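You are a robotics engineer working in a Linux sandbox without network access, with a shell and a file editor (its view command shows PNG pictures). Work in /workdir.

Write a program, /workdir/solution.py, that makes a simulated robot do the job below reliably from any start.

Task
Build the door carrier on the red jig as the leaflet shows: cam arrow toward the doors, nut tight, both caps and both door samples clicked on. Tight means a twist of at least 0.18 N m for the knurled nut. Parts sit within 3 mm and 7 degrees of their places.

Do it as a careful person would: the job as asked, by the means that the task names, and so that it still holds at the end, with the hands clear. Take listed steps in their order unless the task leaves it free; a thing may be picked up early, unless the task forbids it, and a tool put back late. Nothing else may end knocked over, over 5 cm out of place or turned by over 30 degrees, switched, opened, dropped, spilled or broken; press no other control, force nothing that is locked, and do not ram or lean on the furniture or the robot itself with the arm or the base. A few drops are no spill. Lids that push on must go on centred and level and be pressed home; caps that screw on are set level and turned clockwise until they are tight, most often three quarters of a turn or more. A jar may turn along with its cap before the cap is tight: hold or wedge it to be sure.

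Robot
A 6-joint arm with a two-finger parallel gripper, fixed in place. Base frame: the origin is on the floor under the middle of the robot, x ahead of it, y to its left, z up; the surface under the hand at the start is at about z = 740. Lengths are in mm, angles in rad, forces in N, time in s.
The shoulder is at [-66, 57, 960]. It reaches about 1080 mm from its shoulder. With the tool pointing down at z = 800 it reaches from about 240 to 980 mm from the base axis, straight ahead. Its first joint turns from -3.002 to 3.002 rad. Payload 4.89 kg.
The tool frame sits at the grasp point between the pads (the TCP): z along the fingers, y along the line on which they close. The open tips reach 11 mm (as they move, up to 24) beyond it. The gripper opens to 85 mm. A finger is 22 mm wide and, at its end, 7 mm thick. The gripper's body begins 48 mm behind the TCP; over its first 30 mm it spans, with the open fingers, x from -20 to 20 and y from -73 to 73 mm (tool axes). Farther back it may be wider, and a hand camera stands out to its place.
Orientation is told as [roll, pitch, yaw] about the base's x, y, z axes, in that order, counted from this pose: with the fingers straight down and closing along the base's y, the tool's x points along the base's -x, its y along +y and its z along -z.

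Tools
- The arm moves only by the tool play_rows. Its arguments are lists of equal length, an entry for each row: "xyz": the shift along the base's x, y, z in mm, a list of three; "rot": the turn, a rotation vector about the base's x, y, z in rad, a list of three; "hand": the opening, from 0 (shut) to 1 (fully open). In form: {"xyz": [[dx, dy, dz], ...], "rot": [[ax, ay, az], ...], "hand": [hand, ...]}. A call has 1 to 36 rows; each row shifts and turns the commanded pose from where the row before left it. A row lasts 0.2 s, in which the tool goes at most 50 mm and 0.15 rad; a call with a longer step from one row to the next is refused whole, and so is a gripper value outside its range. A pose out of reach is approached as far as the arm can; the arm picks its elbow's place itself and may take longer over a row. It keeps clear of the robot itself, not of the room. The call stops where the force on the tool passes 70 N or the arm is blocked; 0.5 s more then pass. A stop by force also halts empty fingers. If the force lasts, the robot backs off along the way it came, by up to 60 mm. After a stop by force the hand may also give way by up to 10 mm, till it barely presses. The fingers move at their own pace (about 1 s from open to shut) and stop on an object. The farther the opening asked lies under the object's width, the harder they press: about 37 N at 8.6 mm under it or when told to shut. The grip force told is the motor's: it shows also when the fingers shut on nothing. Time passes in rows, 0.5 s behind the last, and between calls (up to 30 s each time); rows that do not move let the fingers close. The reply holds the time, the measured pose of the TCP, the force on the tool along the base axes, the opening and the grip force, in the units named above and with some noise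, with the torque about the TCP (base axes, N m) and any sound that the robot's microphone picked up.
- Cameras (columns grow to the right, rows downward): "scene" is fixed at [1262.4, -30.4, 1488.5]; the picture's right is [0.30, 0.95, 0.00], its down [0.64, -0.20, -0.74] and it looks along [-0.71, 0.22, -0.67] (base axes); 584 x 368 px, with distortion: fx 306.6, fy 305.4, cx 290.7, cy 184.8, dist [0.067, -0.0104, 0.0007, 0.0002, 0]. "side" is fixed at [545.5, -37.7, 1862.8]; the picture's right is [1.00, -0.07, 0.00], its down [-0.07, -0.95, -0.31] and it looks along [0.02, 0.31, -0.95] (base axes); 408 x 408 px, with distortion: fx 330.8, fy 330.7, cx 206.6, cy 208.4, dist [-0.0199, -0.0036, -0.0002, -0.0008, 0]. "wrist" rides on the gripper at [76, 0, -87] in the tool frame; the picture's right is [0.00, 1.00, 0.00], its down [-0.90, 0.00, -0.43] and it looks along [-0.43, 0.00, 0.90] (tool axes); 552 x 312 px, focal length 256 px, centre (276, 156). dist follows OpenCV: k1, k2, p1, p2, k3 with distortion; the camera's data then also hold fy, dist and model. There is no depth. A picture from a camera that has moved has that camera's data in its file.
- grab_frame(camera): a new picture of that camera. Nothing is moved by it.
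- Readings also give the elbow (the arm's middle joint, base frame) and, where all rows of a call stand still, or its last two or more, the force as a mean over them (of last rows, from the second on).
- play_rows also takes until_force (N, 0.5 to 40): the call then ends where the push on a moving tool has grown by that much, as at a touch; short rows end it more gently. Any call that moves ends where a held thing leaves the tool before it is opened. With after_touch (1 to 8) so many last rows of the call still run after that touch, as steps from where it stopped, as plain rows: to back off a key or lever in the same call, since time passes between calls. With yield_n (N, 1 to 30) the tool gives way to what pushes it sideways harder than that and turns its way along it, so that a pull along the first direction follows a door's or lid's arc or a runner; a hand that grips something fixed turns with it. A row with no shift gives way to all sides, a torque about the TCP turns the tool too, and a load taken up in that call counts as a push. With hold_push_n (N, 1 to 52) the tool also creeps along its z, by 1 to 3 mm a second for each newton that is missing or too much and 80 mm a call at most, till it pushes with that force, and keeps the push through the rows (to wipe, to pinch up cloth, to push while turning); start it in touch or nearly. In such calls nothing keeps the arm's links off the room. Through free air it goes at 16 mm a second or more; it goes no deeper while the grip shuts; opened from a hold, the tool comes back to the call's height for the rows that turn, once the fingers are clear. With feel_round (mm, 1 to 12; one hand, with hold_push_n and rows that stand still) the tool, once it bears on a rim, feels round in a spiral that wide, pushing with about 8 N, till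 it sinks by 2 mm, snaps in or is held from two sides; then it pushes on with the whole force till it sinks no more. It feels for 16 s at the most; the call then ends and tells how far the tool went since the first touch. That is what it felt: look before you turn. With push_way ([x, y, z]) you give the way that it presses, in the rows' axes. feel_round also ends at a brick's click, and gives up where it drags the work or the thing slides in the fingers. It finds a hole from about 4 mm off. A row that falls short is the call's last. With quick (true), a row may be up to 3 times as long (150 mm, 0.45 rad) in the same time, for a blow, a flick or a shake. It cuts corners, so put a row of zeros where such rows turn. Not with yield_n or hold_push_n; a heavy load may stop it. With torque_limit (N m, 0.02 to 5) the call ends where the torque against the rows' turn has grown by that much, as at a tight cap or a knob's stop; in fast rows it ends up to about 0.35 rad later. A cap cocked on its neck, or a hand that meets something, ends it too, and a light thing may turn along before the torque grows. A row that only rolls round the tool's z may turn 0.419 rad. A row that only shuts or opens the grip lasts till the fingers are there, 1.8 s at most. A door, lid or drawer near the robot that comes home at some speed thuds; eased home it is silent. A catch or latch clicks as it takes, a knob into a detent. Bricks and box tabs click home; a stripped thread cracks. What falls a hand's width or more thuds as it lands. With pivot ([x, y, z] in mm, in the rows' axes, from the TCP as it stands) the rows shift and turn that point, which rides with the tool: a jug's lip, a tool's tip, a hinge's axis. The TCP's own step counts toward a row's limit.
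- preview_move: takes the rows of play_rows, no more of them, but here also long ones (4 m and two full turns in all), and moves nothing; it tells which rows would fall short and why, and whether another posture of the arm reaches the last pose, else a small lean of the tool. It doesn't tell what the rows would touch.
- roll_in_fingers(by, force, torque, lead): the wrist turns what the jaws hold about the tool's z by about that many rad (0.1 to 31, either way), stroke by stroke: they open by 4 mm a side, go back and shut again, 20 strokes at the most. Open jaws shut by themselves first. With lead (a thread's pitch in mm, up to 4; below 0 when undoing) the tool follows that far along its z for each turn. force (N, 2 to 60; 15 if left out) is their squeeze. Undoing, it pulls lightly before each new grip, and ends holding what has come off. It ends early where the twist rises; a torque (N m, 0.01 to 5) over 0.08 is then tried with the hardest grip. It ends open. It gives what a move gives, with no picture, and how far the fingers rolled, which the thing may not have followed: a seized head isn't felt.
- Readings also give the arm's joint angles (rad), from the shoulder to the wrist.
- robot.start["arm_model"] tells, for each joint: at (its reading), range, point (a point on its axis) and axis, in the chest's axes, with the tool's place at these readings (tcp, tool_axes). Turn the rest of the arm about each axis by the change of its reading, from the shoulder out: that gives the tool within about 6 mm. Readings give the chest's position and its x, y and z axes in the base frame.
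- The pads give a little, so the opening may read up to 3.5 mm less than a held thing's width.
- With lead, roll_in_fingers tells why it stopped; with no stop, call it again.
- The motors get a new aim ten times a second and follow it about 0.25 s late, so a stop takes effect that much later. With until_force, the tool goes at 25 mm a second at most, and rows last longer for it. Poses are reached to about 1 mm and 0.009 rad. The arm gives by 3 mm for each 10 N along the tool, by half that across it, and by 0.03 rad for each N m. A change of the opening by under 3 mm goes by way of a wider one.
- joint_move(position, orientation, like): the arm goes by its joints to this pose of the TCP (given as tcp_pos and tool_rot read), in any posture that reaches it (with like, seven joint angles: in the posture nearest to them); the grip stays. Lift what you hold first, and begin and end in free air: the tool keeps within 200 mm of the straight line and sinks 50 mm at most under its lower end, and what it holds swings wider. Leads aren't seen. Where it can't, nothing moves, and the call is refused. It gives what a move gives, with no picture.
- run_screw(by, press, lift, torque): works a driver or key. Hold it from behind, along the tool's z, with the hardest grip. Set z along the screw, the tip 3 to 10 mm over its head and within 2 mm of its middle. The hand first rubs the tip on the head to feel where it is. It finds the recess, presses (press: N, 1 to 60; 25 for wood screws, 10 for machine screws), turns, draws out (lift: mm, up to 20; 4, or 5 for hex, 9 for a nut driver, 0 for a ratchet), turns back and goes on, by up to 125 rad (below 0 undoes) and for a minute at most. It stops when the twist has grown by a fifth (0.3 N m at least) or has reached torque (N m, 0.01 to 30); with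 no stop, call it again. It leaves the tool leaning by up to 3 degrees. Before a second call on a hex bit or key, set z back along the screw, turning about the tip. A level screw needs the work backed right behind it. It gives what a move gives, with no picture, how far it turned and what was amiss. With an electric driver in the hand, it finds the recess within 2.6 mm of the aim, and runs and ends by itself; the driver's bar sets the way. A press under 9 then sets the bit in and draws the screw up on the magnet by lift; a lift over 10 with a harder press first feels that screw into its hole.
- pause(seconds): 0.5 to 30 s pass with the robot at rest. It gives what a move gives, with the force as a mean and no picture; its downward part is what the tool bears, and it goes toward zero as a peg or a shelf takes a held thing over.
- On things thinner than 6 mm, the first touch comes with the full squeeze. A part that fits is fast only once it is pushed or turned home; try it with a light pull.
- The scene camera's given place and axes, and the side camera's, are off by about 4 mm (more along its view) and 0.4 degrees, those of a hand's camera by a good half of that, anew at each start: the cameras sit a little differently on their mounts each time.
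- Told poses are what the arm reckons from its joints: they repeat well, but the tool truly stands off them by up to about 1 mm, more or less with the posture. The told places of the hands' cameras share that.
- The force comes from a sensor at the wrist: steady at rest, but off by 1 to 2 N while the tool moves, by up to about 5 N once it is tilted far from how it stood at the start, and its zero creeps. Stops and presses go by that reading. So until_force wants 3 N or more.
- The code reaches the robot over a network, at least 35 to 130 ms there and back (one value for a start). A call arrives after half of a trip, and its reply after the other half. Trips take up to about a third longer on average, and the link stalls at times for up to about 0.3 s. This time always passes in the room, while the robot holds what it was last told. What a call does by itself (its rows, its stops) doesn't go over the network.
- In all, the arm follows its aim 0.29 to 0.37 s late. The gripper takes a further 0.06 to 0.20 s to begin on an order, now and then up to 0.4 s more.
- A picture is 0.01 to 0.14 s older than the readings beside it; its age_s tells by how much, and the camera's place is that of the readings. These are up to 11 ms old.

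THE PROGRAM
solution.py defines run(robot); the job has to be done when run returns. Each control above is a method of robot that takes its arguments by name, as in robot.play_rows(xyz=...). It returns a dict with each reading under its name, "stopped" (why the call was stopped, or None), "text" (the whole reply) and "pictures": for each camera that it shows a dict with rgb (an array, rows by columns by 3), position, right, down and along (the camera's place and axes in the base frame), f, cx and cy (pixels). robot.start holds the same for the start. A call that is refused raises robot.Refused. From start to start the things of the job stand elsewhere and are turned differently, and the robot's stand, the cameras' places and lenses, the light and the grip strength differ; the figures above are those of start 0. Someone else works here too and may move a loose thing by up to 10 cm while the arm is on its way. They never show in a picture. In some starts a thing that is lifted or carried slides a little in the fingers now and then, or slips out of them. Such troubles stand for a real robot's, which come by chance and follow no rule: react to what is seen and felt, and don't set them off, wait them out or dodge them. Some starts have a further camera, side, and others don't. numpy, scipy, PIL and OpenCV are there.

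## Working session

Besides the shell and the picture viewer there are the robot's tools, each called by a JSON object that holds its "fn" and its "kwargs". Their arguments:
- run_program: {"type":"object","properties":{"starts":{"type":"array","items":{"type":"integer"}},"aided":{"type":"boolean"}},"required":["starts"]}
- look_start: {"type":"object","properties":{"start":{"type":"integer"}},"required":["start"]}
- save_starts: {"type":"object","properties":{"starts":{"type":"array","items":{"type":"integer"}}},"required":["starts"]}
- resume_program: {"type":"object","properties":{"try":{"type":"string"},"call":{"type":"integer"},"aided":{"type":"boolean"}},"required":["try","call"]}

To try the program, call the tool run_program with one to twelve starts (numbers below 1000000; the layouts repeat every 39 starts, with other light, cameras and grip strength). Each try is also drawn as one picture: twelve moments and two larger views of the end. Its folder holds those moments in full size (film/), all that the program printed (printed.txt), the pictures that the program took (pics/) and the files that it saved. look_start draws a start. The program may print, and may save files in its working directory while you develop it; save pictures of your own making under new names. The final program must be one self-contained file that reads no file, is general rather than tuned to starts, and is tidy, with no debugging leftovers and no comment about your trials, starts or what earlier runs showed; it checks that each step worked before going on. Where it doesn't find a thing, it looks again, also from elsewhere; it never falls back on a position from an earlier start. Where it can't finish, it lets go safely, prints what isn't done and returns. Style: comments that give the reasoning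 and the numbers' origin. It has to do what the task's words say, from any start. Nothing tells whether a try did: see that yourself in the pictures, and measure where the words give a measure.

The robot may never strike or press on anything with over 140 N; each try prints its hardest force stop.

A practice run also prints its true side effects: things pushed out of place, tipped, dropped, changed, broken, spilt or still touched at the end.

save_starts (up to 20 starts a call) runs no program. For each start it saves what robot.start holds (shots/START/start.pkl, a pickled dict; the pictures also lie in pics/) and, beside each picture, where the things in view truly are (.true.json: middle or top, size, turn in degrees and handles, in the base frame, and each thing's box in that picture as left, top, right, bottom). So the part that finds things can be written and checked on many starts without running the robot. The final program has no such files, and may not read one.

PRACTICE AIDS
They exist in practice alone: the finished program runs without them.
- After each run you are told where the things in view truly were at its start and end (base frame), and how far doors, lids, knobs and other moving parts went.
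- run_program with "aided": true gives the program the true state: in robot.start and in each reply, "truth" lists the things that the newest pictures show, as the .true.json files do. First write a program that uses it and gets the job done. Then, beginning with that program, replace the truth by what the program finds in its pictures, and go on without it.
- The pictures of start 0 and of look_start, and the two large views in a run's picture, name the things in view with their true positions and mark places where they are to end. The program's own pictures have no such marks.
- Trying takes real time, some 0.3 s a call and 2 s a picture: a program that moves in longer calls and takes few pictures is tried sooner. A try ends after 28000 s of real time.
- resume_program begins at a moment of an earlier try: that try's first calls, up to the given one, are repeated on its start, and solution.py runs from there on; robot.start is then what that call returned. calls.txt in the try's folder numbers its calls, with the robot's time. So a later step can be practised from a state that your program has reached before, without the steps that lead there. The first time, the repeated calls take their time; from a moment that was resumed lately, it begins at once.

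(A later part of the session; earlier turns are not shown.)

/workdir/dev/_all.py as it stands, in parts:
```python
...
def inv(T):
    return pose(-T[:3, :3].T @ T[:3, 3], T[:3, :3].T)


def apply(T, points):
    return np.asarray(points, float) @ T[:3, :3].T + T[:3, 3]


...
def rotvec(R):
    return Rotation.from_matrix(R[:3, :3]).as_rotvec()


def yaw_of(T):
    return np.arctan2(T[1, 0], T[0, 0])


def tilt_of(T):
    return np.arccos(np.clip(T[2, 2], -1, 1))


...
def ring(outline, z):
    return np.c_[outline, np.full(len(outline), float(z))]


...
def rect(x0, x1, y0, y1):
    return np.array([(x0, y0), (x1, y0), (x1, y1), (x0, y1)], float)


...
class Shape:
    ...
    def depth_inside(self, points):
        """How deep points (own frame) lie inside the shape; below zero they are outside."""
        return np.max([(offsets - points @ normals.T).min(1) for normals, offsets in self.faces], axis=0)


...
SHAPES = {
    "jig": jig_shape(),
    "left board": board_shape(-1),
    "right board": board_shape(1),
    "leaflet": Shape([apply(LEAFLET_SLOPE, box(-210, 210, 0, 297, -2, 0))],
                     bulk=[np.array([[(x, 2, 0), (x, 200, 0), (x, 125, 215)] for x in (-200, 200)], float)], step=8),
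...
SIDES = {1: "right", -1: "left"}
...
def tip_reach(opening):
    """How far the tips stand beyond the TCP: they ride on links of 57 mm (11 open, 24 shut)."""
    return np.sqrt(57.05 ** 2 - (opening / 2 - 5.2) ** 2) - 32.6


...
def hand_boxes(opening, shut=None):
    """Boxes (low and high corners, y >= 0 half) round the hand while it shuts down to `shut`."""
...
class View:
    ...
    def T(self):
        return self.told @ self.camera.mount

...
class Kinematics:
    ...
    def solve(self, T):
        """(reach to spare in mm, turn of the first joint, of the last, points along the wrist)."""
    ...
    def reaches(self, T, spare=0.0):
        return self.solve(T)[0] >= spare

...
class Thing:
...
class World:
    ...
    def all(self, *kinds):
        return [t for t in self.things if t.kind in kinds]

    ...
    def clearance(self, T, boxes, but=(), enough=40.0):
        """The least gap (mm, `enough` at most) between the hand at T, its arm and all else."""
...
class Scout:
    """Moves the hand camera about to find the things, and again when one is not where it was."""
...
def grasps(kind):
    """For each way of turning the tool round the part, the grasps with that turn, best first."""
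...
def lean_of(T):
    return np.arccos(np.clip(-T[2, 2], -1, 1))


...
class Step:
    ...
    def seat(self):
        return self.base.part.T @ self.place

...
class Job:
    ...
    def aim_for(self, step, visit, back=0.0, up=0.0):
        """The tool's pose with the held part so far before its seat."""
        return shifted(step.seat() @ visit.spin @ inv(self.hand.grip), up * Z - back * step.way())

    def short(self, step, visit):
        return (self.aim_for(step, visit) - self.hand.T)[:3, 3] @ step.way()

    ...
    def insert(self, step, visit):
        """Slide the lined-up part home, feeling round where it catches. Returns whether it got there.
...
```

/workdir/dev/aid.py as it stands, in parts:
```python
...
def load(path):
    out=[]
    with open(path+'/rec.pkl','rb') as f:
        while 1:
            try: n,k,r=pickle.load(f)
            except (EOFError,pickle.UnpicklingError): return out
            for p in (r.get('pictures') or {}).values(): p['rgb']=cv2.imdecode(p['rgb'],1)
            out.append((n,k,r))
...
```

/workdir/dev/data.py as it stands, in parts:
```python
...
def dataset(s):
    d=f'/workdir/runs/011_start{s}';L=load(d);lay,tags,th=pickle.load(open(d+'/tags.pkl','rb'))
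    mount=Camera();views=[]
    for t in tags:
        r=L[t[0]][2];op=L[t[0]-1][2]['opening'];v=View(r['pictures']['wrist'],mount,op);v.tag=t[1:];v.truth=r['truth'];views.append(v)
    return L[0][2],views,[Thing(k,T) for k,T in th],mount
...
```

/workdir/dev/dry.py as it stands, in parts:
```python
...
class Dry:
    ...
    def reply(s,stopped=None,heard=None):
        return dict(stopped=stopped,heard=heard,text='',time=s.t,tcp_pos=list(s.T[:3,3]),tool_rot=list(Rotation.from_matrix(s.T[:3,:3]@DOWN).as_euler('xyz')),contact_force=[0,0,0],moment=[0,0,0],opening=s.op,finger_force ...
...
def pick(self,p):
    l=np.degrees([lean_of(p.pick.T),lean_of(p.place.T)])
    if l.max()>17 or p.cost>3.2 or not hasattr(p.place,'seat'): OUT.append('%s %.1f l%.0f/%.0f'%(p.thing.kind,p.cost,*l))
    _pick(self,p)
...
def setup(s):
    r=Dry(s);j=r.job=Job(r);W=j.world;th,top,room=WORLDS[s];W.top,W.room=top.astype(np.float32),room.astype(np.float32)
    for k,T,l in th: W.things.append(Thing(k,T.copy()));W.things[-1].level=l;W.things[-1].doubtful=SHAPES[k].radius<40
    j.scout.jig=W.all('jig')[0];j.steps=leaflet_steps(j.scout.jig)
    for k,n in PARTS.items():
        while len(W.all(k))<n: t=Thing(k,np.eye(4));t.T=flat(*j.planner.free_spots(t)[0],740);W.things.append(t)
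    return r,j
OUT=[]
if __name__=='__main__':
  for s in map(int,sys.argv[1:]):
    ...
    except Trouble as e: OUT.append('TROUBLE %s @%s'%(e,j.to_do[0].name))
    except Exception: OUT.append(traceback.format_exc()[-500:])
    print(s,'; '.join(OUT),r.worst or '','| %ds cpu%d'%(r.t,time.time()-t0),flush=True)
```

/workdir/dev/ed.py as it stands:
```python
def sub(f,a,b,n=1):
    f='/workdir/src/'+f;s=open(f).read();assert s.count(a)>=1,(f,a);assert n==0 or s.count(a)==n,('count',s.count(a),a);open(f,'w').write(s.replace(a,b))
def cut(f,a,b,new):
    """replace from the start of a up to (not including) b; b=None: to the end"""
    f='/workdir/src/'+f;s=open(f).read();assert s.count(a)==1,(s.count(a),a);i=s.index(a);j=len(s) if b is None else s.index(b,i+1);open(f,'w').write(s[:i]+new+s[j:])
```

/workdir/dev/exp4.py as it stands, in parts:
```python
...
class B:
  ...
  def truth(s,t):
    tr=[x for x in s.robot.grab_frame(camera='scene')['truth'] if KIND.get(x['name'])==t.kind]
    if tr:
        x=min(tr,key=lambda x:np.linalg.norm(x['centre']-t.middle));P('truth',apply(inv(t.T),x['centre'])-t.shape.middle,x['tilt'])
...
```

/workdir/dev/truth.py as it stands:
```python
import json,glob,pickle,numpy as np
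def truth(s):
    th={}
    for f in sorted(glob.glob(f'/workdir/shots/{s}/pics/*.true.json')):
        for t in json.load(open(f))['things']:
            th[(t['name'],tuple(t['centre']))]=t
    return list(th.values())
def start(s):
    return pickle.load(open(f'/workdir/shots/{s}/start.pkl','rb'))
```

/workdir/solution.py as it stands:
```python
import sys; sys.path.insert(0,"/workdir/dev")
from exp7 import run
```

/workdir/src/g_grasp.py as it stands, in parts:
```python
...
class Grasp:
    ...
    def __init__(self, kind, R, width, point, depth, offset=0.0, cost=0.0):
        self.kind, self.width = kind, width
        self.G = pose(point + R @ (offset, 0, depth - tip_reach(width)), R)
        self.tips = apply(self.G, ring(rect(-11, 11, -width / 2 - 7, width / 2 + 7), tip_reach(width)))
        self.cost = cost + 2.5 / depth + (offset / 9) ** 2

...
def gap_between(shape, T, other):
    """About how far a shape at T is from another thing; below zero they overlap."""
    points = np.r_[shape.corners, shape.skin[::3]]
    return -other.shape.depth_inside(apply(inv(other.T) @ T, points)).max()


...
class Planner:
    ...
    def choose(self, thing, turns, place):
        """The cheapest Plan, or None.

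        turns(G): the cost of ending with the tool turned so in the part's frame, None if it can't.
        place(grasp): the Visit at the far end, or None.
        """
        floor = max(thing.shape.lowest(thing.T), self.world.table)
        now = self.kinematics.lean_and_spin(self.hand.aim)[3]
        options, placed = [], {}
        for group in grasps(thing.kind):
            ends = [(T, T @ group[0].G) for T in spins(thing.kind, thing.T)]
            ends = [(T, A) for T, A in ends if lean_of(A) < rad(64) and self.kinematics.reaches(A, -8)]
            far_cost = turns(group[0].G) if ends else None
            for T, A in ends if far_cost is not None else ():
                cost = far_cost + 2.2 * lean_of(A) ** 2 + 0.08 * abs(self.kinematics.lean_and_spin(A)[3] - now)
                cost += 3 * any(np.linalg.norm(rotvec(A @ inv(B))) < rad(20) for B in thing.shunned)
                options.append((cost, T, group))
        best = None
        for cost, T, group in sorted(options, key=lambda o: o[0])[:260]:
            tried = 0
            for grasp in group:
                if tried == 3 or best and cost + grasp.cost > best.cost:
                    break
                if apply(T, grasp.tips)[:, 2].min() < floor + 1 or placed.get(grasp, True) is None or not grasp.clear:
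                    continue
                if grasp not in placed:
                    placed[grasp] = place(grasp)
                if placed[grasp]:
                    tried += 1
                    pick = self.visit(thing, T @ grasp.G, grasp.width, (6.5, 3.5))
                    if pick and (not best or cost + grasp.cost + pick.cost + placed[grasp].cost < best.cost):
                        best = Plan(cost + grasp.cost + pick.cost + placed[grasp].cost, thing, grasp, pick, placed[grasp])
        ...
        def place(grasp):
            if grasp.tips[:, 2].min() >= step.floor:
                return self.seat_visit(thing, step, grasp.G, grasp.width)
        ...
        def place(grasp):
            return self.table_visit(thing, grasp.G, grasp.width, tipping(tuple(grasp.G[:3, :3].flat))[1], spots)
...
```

```bash
cd /workdir/dev; export OMP_NUM_THREADS=1 OPENBLAS_NUM_THREADS=1; python - <<'E'
from dry import *
r,j=setup(16);W=j.world;P=j.planner;K=W.kinematics;kind='cam';t=W.all('cam')[0]
W.things=[u for u in W.things if u.kind!='door']
print(t.T,[x for x in tr.truth(16) if x['name']=='cam'])
for gr in grasps(kind):
    A=t.T@gr[0].G
    if lean_of(A)<rad(64) and K.reaches(A,-30):
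        ok=[g for g in gr if apply(t.T,g.tips)[:,2].min()>741 and g.clear]
        if not ok: continue
        g=ok[0];A=t.T@g.G;b=hand_boxes(g.width+7,g.width)
        print(g.width,round(np.degrees(lean_of(A))),'reach',round(K.solve(A)[0]),'none',round(W.clearance(A,b,W.things),1),[(u.kind,round(W.clearance(A,b,[x for x in W.things if x is not u]),1)) for u in W.things if u is not t and W.clearance(A,b,[x for x in W.things if x is not u])<1],K.solve(A)[3][:,2].round())
E
```

```text
[[  -0.74   -0.67    0.   1025.33]
 [   0.67   -0.74    0.    389.92]
 [   0.      0.      1.    740.  ]
 [   0.      0.      0.      1.  ]] [{'name': 'cam', 'centre': [1021.0, 396.0, 746.0], 'size': [55.0, 69.0, 12.0], 'yaw': -131.0, 'tilt': 0, 'foot_top_z': [740.0, 752.0]}]
56.0 45 reach -8 none 1.4 [] [934. 870. 870. 881. 891. 902.]
56.0 45 reach -8 none -2.3 [('jig', np.float64(-2.3)), ('leaflet', np.float64(-2.3)), ('left board', np.float64(-10.0)), ('arm', np.float64(-2.3)), ('left holder', np.float64(-2.3)), ('right board', np.float64(-2.3)), ('arm', np.float64(-2.3)), ('right holder', np.float64(-2.3)), ('damper', np.float64(-2.3)), ('bush', np.float64(-2.3)), ('damper', np.float64(-2.3)), ('bush', np.float64(-2.3)), ('cap', np.float64(-2.3)), ('cap', np.float64(-2.3)), ('nut', np.float64(-2.3))] [934. 870. 870. 881. 891. 902.]
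56.0 60 reach -9 none -2.4 [('jig', np.float64(-2.4)), ('leaflet', np.float64(-2.4)), ('left board', np.float64(-23.2)), ('arm', np.float64(-35.2)), ('left holder', np.float64(-2.4)), ('right board', np.float64(-2.4)), ('arm', np.float64(-2.4)), ('right holder', np.float64(-2.4)), ('damper', np.float64(-2.4)), ('bush', np.float64(-2.4)), ('damper', np.float64(-2.4)), ('bush', np.float64(-2.4)), ('cap', np.float64(-2.4)), ('cap', np.float64(-2.4)), ('nut', np.float64(-2.4))] [882. 800. 800. 819. 838. 858.]
56.0 60 reach -9 none -36.8 [('jig', np.float64(-36.8)), ('leaflet', np.float64(-36.8)), ('left board', np.float64(-36.8)), ('arm', np.float64(-36.8)), ('left holder', np.float64(-36.8)), ('right board', np.float64(-36.8)), ('arm', np.float64(-36.8)), ('right holder', np.float64(-36.8)), ('damper', np.float64(-36.8)), ('bush', np.float64(-36.8)), ('damper', np.float64(-36.8)), ('bush', np.float64(-36.8)), ('cap', np.float64(-36.8)), ('cap', np.float64(-36.8)), ('nut', np.float64(-36.8))] [882. 800. 800. 819. 838. 858.]
69.2 60 reach 15 none -38.5 [('jig', np.float64(-48.6)), ('leaflet', np.float64(-38.5)), ('left board', np.float64(-45.1)), ('arm', np.float64(-57.1)), ('left holder', np.float64(-38.5)), ('right board', np.float64(-38.5)), ('arm', np.float64(-38.5)), ('right holder', np.float64(-38.5)), ('damper', np.float64(-38.5)), ('bush', np.float64(-38.5)), ('damper', np.float64(-38.5)), ('bush', np.float64(-38.5)), ('cap', np.float64(-38.5)), ('cap', np.float64(-38.5)), ('nut', np.float64(-38.5))] [880. 801. 801. 843. 886. 929.]
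69.2 60 reach 15 none -1.5 [('jig', np.float64(-48.6)), ('leaflet', np.float64(-1.5)), ('left board', np.float64(-45.1)), ('arm', np.float64(-57.1)), ('left holder', np.float64(-1.5)), ('right board', np.float64(-1.5)), ('arm', np.float64(-1.5)), ('right holder', np.float64(-1.5)), ('damper', np.float64(-1.5)), ('bush', np.float64(-1.5)), ('damper', np.float64(-1.5)), ('bush', np.float64(-1.5)), ('cap', np.float64(-1.5)), ('cap', np.float64(-1.5)), ('nut', np.float64(-1.5))] [880. 801. 801. 843. 886. 929.]
69.2 45 reach 11 none -4.8 [('jig', np.float64(-6.8)), ('leaflet', np.float64(-4.8)), ('left board', np.float64(-8.4)), ('arm', np.float64(-4.8)), ('left holder', np.float64(-4.8)), ('right board', np.float64(-4.8)), ('arm', np.float64(-4.8)), ('right holder', np.float64(-4.8)), ('damper', np.float64(-4.8)), ('bush', np.float64(-4.8)), ('damper', np.float64(-4.8)), ('bush', np.float64(-4.8)), ('cap', np.float64(-4.8)), ('cap', np.float64(-4.8)), ('nut', np.float64(-4.8))] [932. 870. 870. 903. 935. 968.]
69.2 45 reach 11 none 1.4 [('jig', np.float64(-6.8))] [932. 870. 870. 903. 935. 968.]
69.2 30 reach -17 none 1.5 [] [971. 929. 929. 933. 936. 940.]
69.2 30 reach -17 none 1.5 [] [971. 929. 929. 933. 936. 940.]
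```

```bash
cd /workdir/dev; python - <<'E'
from ed import *
f='g_grasp.py'
sub(f,'''        options, placed = [], {}
''','''        options, placed = [], {}
        around = [t for t in self.world.things if t is not thing and gap_between(thing.shape, thing.T, t) < 30]

        def tips_fit(T, grasp):
            tips = apply(T, grasp.tips)
            return tips[:, 2].min() > floor + 1 and all(t.shape.depth_inside(apply(inv(t.T), tips)).max() < -0.5 for t in around)

''')
sub(f,'''if apply(T, grasp.tips)[:, 2].min() < floor + 1 or placed.get(grasp, True) is None or not grasp.clear:''','''if placed.get(grasp, True) is None or not tips_fit(T, grasp) or not grasp.clear:''')
sub(f,'''self.tips = apply(self.G, ring(rect(-11, 11, -width / 2 - 7, width / 2 + 7), tip_reach(width)))''','''self.tips = apply(self.G, [(x, side * (width / 2 + y), tip_reach(width)) for x in (-11, 11) for y in (0, 11) for side in SIDES])''')
E
cat > hooks.py <<'E'
"""development only: logging, recording and checkpoints, installed into the program's globals"""
import pickle,time,sys,os,traceback,numpy as np,cv2
KIND={'carrier jig':'jig','carrier arm':'arm','pivot bush':'bush','left door holder':'left holder','right door holder':'right holder','pivot cap':'cap','door sample':'door','knurled nut':'nut','damper':'damper','cam':'cam','leaflet':'leaflet'}
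class Rec:
    def __init__(s,robot,rec=True):
        s._r=robot;s.start=robot.start;s.Refused=robot.Refused;s.f=rec and open('rec.pkl','wb');s._log('start',{},robot.start);s.n=0;s.truth=[]
    def _log(s,name,k,r):
        if not s.f: return
        r=dict(r)
        if r.get('pictures'): r['pictures']={c:{**p,'rgb':cv2.imencode('.png',p['rgb'])[1]} for c,p in r['pictures'].items()}
        pickle.dump((name,k,r),s.f);s.f.flush()
    def __getattr__(s,name):
        def f(**k):
            r=getattr(s._r,name)(**k);s.n+=1;s._log(name,k,r)
            if name=='grab_frame': s.truth=r.get('truth') or []
            if r.get('heard') or r.get('stopped') and 'changed by' not in r['stopped']: LOG('   !',name,r.get('heard'),(r.get('stopped') or '')[:110])
            return r
        return f
S=type('S',(),dict(f=None,robot=None,job=None))
def fmt(a):
    if isinstance(a,np.ndarray): return '['+' '.join('%.1f'%x for x in a.flat)+']'
    return '%.2f'%a if isinstance(a,(float,np.floating)) else str(a)
def LOG(*a):
    S.f.write('%d %.0f/%.0f '%(S.robot.n,S.job.hand.reply['time'] if S.job else 0,time.process_time())+' '.join(map(fmt,a))+'\n');S.f.flush()
def install(g,inject=None):
    G=type('G',(),{});G=G();G.__dict__=g
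    def dp(A,B): return np.r_[(A-B)[:3,3],np.degrees(G.rotvec(A@G.inv(B)))]
    def tru(t):
        c=[x for x in S.robot.truth if KIND.get(x['name'])==t.kind]
        if not c: return ''
        x=min(c,key=lambda x:np.linalg.norm(x['centre']-t.middle));return 'truth%s t%s'%(fmt(x['centre']-t.middle),x['tilt'])
    def wrap(owner,name,before=None,after=None):
        f=g[name] if owner is None else getattr(owner,name)
        def w(*a,**k):
            if before: before(*a,**k)
            r=f(*a,**k)
            if after: after(r,*a,**k)
            return r
        g.__setitem__(name,w) if owner is None else setattr(owner,name,w)
    wrap(None,'refit',None,lambda r,W,t,v,s,**k:LOG('  refit',sys._getframe(2).f_code.co_name,t.kind,r.score,r.count,dp(r.T,t.T),tru(G.Thing(t.kind,r.T))))
    wrap(None,'locate',None,lambda r,W,v,kind,*a:LOG('  locate',kind,len(v),*((r.score,r.match,'lead',min(r.lead,9.),'level',r.level,'tilt',np.degrees(G.tilt_of(r.T)),r.T[:3,3],tru(G.Thing(kind,r.T))) if r else [None])))
    wrap(None,'spot',None,lambda r,W,v,kind,*a:LOG('  spot',kind,len(v),*[T[:3,3].round() for T in r]))
    wrap(None,'find_large',None,lambda r,W,v,kind,*a:LOG('  large',kind,len(v),None if r is None else r[:3,3],'' if r is None else np.degrees(G.yaw_of(r))))
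    wrap(G.Job,'pick',lambda j,p:LOG('PICK',p.thing.kind,'cost',p.cost,'lean',np.degrees([G.lean_of(p.pick.T),G.lean_of(p.place.T)]),'w',p.grasp.width,p.grasp.G[:3,3],'open',p.pick.opening,'to','seat' if hasattr(p.place,'seat') else p.place.T[:3,3]),lambda r,j,p:LOG('  held',j.hand.opening,dp(j.hand.grip,G.inv(p.grasp.G))))
    wrap(G.Job,'lay_down',lambda j,v=None:LOG('LAY',j.hand.held.kind))
    wrap(G.Job,'insert',None,lambda r,j,st,v:LOG('INSERTED',st.name,r,'short',j.short(st,v),'off',st.seat()[:3,:3].T@(j.hand.T-j.aim_for(st,v))[:3,3],j.hand.heard,'F',j.hand.force))
    wrap(G.Job,'take_stock',lambda j:LOG('STOCK'))
    wrap(G.Planner,'push',None,lambda r,p,s:r and LOG('PUSH',r[0],np.degrees(G.lean_of(r[1]))))
    wrap(G.Hand,'touch',None,lambda r,h,s,f=6:LOG('  touch',sys._getframe(2).f_code.co_name,np.array(s,float),r,h.force) if r else None)
    g['print']=lambda *a:(LOG('>>',*a),None if a[0].endswith(': on') else print(*a))
    G.Thing.__getstate__=lambda t:{k:v for k,v in t.__dict__.items() if k!='shape'}
    def setst(t,d): t.__dict__.update(d);t.shape=G.SHAPES[t.kind]
    G.Thing.__setstate__=setst
    class Pk(pickle.Pickler):
        def persistent_id(s,o):
            if o is S.robot: return 'robot'
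            if isinstance(o,type) and g.get(o.__name__) is o and o.__module__==g.get('__name__'): return o.__name__
            if isinstance(o,G.View): return 'None'
    class Un(pickle.Unpickler):
        def persistent_load(s,i): return S.robot if i=='robot' else None if i=='None' else g[i]
    def save(j,name,work):
        os.makedirs('ck',exist_ok=True);r=j.hand.reply;j.hand.reply={k:v for k,v in r.items() if k!='pictures'}
        with open('ck/%d.pkl'%S.robot.n,'wb') as f:
            import io,zlib;b=io.BytesIO();Pk(b).dump(j);f.write(zlib.compress(b.getvalue(),1))
        LOG('=====',name)
    wrap(G.Job,'attempt',save)
    def restore(path):
        import io,zlib
        j=Un(io.BytesIO(zlib.decompress(open(path,'rb').read()))).load();j.scout.views=[];return j
    g['restore']=restore
    init=G.Job.__init__
    def newinit(j,robot):
        if g.get('RESUME'):
            j.__dict__.update(restore(g['RESUME']).__dict__)
            j.scout.survey=lambda:None
            steps=j.steps;g['leaflet_steps']=lambda jig:steps
        else: init(j,robot)
        S.job=j
    G.Job.__init__=newinit
    run=g['run']
    def traced(robot,rec=True):
        S.f=open('log.txt','w') if rec else sys.stdout;S.robot=Rec(robot,rec)
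        if inject: inject(G,S,LOG)
        try: run(S.robot)
        except Exception: LOG(traceback.format_exc());raise
        if rec: print('cpu %.0f'%time.process_time())
    g['run']=traced
E
cat > mk.sh <<'E'
#!/bin/bash
# mk.sh [final | RESUME path | -] [inject module]
cd /workdir; cat src/*.py > solution.py
if [ "$1" != final ]; then
  echo "
import sys; sys.path.insert(0,'/workdir/dev'); import hooks
RESUME=$([ -n "$1" -a "$1" != - ] && echo "'$1'" || echo None)
hooks.install(globals(), $([ -n "$2" ] && echo "__import__('$2').inject" || echo None))" >> solution.py
fi
E
chmod +x mk.sh; ./mk.sh; export OMP_NUM_THREADS=1 OPENBLAS_NUM_THREADS=1; python dry.py 18 & python dry.py 15; wait
cat > replay.py <<'E'
"""run the present source against a recording: replay.py RUN [checkpoint call] [last call]"""
import lib,hooks
from aid import *
class End(Exception): pass
class Replay:
    class Refused(Exception): pass
    def __init__(s,d,n=0,last=10**9): s.L=load(d);s.start=s.L[0][2];s.n=n;s.last=last
    def __getattr__(s,name):
        def f(**k):
            s.n+=1
            if s.n>=len(s.L) or s.n>s.last: raise End('end')
            if s.L[s.n][0]!=name: raise End('diverged at %d'%s.n)
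            return s.L[s.n][2]
        return f
def replay(d,n=0,last=10**9):
    d=glob.glob('/workdir/runs/'+d+'*')[0];g=lib.__dict__
    if n: g['RESUME']=d+'/ck/%d.pkl'%n
    hooks.install(g);hooks.Job=None
    import io;os.chdir('/tmp');r=Replay(d,n,last)
    _R=hooks.Rec.__init__
    def init(s,*a): _R(s,*a);s.n=n
    hooks.Rec.__init__=init
    try: g['run'](r,False)
    except End as e: print(e)
    return hooks.S.job
if __name__=='__main__': replay(sys.argv[1],*map(int,sys.argv[2:]))
E
python - <<'E'
s=open('/workdir/dev/hooks.py').read()
s=s.replace("except Exception: LOG(traceback.format_exc());raise","except Exception:\n            if rec: LOG(traceback.format_exc())\n            raise")
s=s.replace("            j.scout.survey=lambda:None\n","            G.Scout.survey=lambda s:None\n")
open('/workdir/dev/hooks.py','w').write(s)
E
sed -i 's/^for s in.*//' /dev/null; timeout 100 python replay.py 011_start0 2>&1 | tail -20
```

```text
15 damper 4.0 l15/15  | 485s cpu30
18 door 2.0 l30/15; >table t1; damper 3.9 l15/15; door 3.0 l30/30; >table t0; nut 2.8 l30/30; bush 4.3 l30/30; door 2.9 l30/30; >table t0; door 2.9 l30/30; >table t0; door 2.9 l30/30; >table t0; door 2.9 l30/30; >table t0; door 2.9 l30/30; >table t0; TROUBLE no grip takes the door to its seat @left door  | 662s cpu57
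6 9/3   large jig 3 [624.2 425.2 740.0] -44.92
6 9/5   large leaflet 5 [694.5 510.8 740.0] -43.74
8 13/5   refit calibrate jig 0.71 871 [-2.2 -1.5 2.7 0.0 0.0 0.2] truth[0.6 1.1 -3.0] t0
10 17/5   refit calibrate jig 0.62 670 [-1.5 -2.2 2.5 0.0 0.0 0.1] truth[-0.1 1.9 -2.7] t0
12 21/5   refit calibrate jig 0.73 758 [-0.8 -1.0 2.4 0.0 0.0 0.2] truth[-0.9 0.7 -2.6] t0
14 25/5   refit calibrate jig 0.72 790 [-1.7 -0.0 2.9 0.0 0.0 0.2] truth[0.0 -0.3 -3.2] t0
14 25/8   large right board 7 [767.8 116.3 740.0] -44.89
14 25/10   large right board 7 [305.7 572.6 740.0] 135.82
diverged at 16sed: couldn't edit /dev/null: not a regular file
```

```bash
cd /workdir; ls; ls src dev; wc -l src/*.py; cat dev/mk.sh; cat dev/hooks.py
```

```text
dev
pics
runs
shots
solution.py
src
start0
v
dev:
__pycache__
_all.py
aid.py
base.py
ck
closetest.py
data.py
dims.py
dims2.py
dry.py
ed.py
exp1.py
exp2.py
exp3.py
exp4.py
exp5.py
exp6.py
exp7.py
fake.py
feas.py
fitjig.py
fitparts.py
fitsmall.py
geo.py
hooks.py
ja.py
ja2.py
ja3.py
ja4.py
lib.py
mk.sh
mkworlds.py
mount0.pkl
nocases.py
replay.py
show.py
t1.py
t2.py
t3.py
t4.py
t5.py
t6.py
topview.py
truth.py
worlds.pkl

src:
a_geometry.py
b_shapes.py
c_vision.py
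d_motion.py
e_find.py
f_scout.py
g_grasp.py
h_steps.py
i_job.py
   232 src/a_geometry.py
   192 src/b_shapes.py
   269 src/c_vision.py
   398 src/d_motion.py
   247 src/e_find.py
   178 src/f_scout.py
   324 src/g_grasp.py
    45 src/h_steps.py
   330 src/i_job.py
  2215 total
#!/bin/bash
# mk.sh [final | RESUME path | -] [inject module]
cd /workdir; cat src/*.py > solution.py
if [ "$1" != final ]; then
  echo "
import sys; sys.path.insert(0,'/workdir/dev'); import hooks
RESUME=$([ -n "$1" -a "$1" != - ] && echo "'$1'" || echo None)
hooks.install(globals(), $([ -n "$2" ] && echo "__import__('$2').inject" || echo None))" >> solution.py
fi
"""development only: logging, recording and checkpoints, installed into the program's globals"""
import pickle,time,sys,os,traceback,numpy as np,cv2
KIND={'carrier jig':'jig','carrier arm':'arm','pivot bush':'bush','left door holder':'left holder','right door holder':'right holder','pivot cap':'cap','door sample':'door','knurled nut':'nut','damper':'damper','cam':'cam','leaflet':'leaflet'}
class Rec:
    def __init__(s,robot,rec=True):
        s._r=robot;s.start=robot.start;s.Refused=robot.Refused;s.f=rec and open('rec.pkl','wb');s._log('start',{},robot.start);s.n=0;s.truth=[]
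    def _log(s,name,k,r):
        if not s.f: return
        r=dict(r)
        if r.get('pictures'): r['pictures']={c:{**p,'rgb':cv2.imencode('.png',p['rgb'])[1]} for c,p in r['pictures'].items()}
        pickle.dump((name,k,r),s.f);s.f.flush()
    def __getattr__(s,name):
        def f(**k):
            r=getattr(s._r,name)(**k);s.n+=1;s._log(name,k,r)
            if name=='grab_frame': s.truth=r.get('truth') or []
            if r.get('heard') or r.get('stopped') and 'changed by' not in r['stopped']: LOG('   !',name,r.get('heard'),(r.get('stopped') or '')[:110])
            return r
        return f
S=type('S',(),dict(f=None,robot=None,job=None))
def fmt(a):
    if isinstance(a,np.ndarray): return '['+' '.join('%.1f'%x for x in a.flat)+']'
    return '%.2f'%a if isinstance(a,(float,np.floating)) else str(a)
def LOG(*a):
    S.f.write('%d %.0f/%.0f '%(S.robot.n,S.job.hand.reply['time'] if S.job else 0,time.process_time())+' '.join(map(fmt,a))+'\n');S.f.flush()
def install(g,inject=None):
    G=type('G',(),{});G=G();G.__dict__=g
    def dp(A,B): return np.r_[(A-B)[:3,3],np.degrees(G.rotvec(A@G.inv(B)))]
    def tru(t):
        c=[x for x in S.robot.truth if KIND.get(x['name'])==t.kind]
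        if not c: return ''
        x=min(c,key=lambda x:np.linalg.norm(x['centre']-t.middle));return 'truth%s t%s'%(fmt(x['centre']-t.middle),x['tilt'])
    def wrap(owner,name,before=None,after=None):
        f=g[name] if owner is None else getattr(owner,name)
        def w(*a,**k):
            if before: before(*a,**k)
            r=f(*a,**k)
            if after: after(r,*a,**k)
            return r
        g.__setitem__(name,w) if owner is None else setattr(owner,name,w)
    wrap(None,'refit',None,lambda r,W,t,v,s,**k:LOG('  refit',sys._getframe(2).f_code.co_name,t.kind,r.score,r.count,dp(r.T,t.T),tru(G.Thing(t.kind,r.T))))
    wrap(None,'locate',None,lambda r,W,v,kind,*a:LOG('  locate',kind,len(v),*((r.score,r.match,'lead',min(r.lead,9.),'level',r.level,'tilt',np.degrees(G.tilt_of(r.T)),r.T[:3,3],tru(G.Thing(kind,r.T))) if r else [None])))
    wrap(None,'spot',None,lambda r,W,v,kind,*a:LOG('  spot',kind,len(v),*[T[:3,3].round() for T in r]))
    wrap(None,'find_large',None,lambda r,W,v,kind,*a:LOG('  large',kind,len(v),None if r is None else r[:3,3],'' if r is None else np.degrees(G.yaw_of(r))))
    wrap(G.Job,'pick',lambda j,p:LOG('PICK',p.thing.kind,'cost',p.cost,'lean',np.degrees([G.lean_of(p.pick.T),G.lean_of(p.place.T)]),'w',p.grasp.width,p.grasp.G[:3,3],'open',p.pick.opening,'to','seat' if hasattr(p.place,'seat') else p.place.T[:3,3]),lambda r,j,p:LOG('  held',j.hand.opening,dp(j.hand.grip,G.inv(p.grasp.G))))
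    wrap(G.Job,'lay_down',lambda j,v=None:LOG('LAY',j.hand.held.kind))
    wrap(G.Job,'insert',None,lambda r,j,st,v:LOG('INSERTED',st.name,r,'short',j.short(st,v),'off',st.seat()[:3,:3].T@(j.hand.T-j.aim_for(st,v))[:3,3],j.hand.heard,'F',j.hand.force))
    wrap(G.Job,'take_stock',lambda j:LOG('STOCK'))
    wrap(G.Planner,'push',None,lambda r,p,s:r and LOG('PUSH',r[0],np.degrees(G.lean_of(r[1]))))
    wrap(G.Hand,'touch',None,lambda r,h,s,f=6:LOG('  touch',sys._getframe(2).f_code.co_name,np.array(s,float),r,h.force) if r else None)
    g['print']=lambda *a:(LOG('>>',*a),None if a[0].endswith(': on') else print(*a))
    G.Thing.__getstate__=lambda t:{k:v for k,v in t.__dict__.items() if k!='shape'}
    def setst(t,d): t.__dict__.update(d);t.shape=G.SHAPES[t.kind]
    G.Thing.__setstate__=setst
    class Pk(pickle.Pickler):
        def persistent_id(s,o):
            if o is S.robot: return 'robot'
            if isinstance(o,type) and g.get(o.__name__) is o and o.__module__==g.get('__name__'): return o.__name__
            if isinstance(o,G.View): return 'None'
    class Un(pickle.Unpickler):
        def persistent_load(s,i): return S.robot if i=='robot' else None if i=='None' else g[i]
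    def save(j,name,work):
        os.makedirs('ck',exist_ok=True);r=j.hand.reply;j.hand.reply={k:v for k,v in r.items() if k!='pictures'}
        with open('ck/%d.pkl'%S.robot.n,'wb') as f:
            import io,zlib;b=io.BytesIO();Pk(b).dump(j);f.write(zlib.compress(b.getvalue(),1))
        LOG('=====',name)
    wrap(G.Job,'attempt',save)
    def restore(path):
        import io,zlib
        j=Un(io.BytesIO(zlib.decompress(open(path,'rb').read()))).load();j.scout.views=[];return j
    g['restore']=restore
    init=G.Job.__init__
    def newinit(j,robot):
        if g.get('RESUME'):
            j.__dict__.update(restore(g['RESUME']).__dict__)
            G.Scout.survey=lambda s:None
            steps=j.steps;g['leaflet_steps']=lambda jig:steps
        else: init(j,robot)
        S.job=j
    G.Job.__init__=newinit
    run=g['run']
    def traced(robot,rec=True):
        S.f=open('log.txt','w') if rec else sys.stdout;S.robot=Rec(robot,rec)
        if inject: inject(G,S,LOG)
        try: run(S.robot)
        except Exception:
            if rec: LOG(traceback.format_exc())
            raise
        if rec: print('cpu %.0f'%time.process_time())
    g['run']=traced
```

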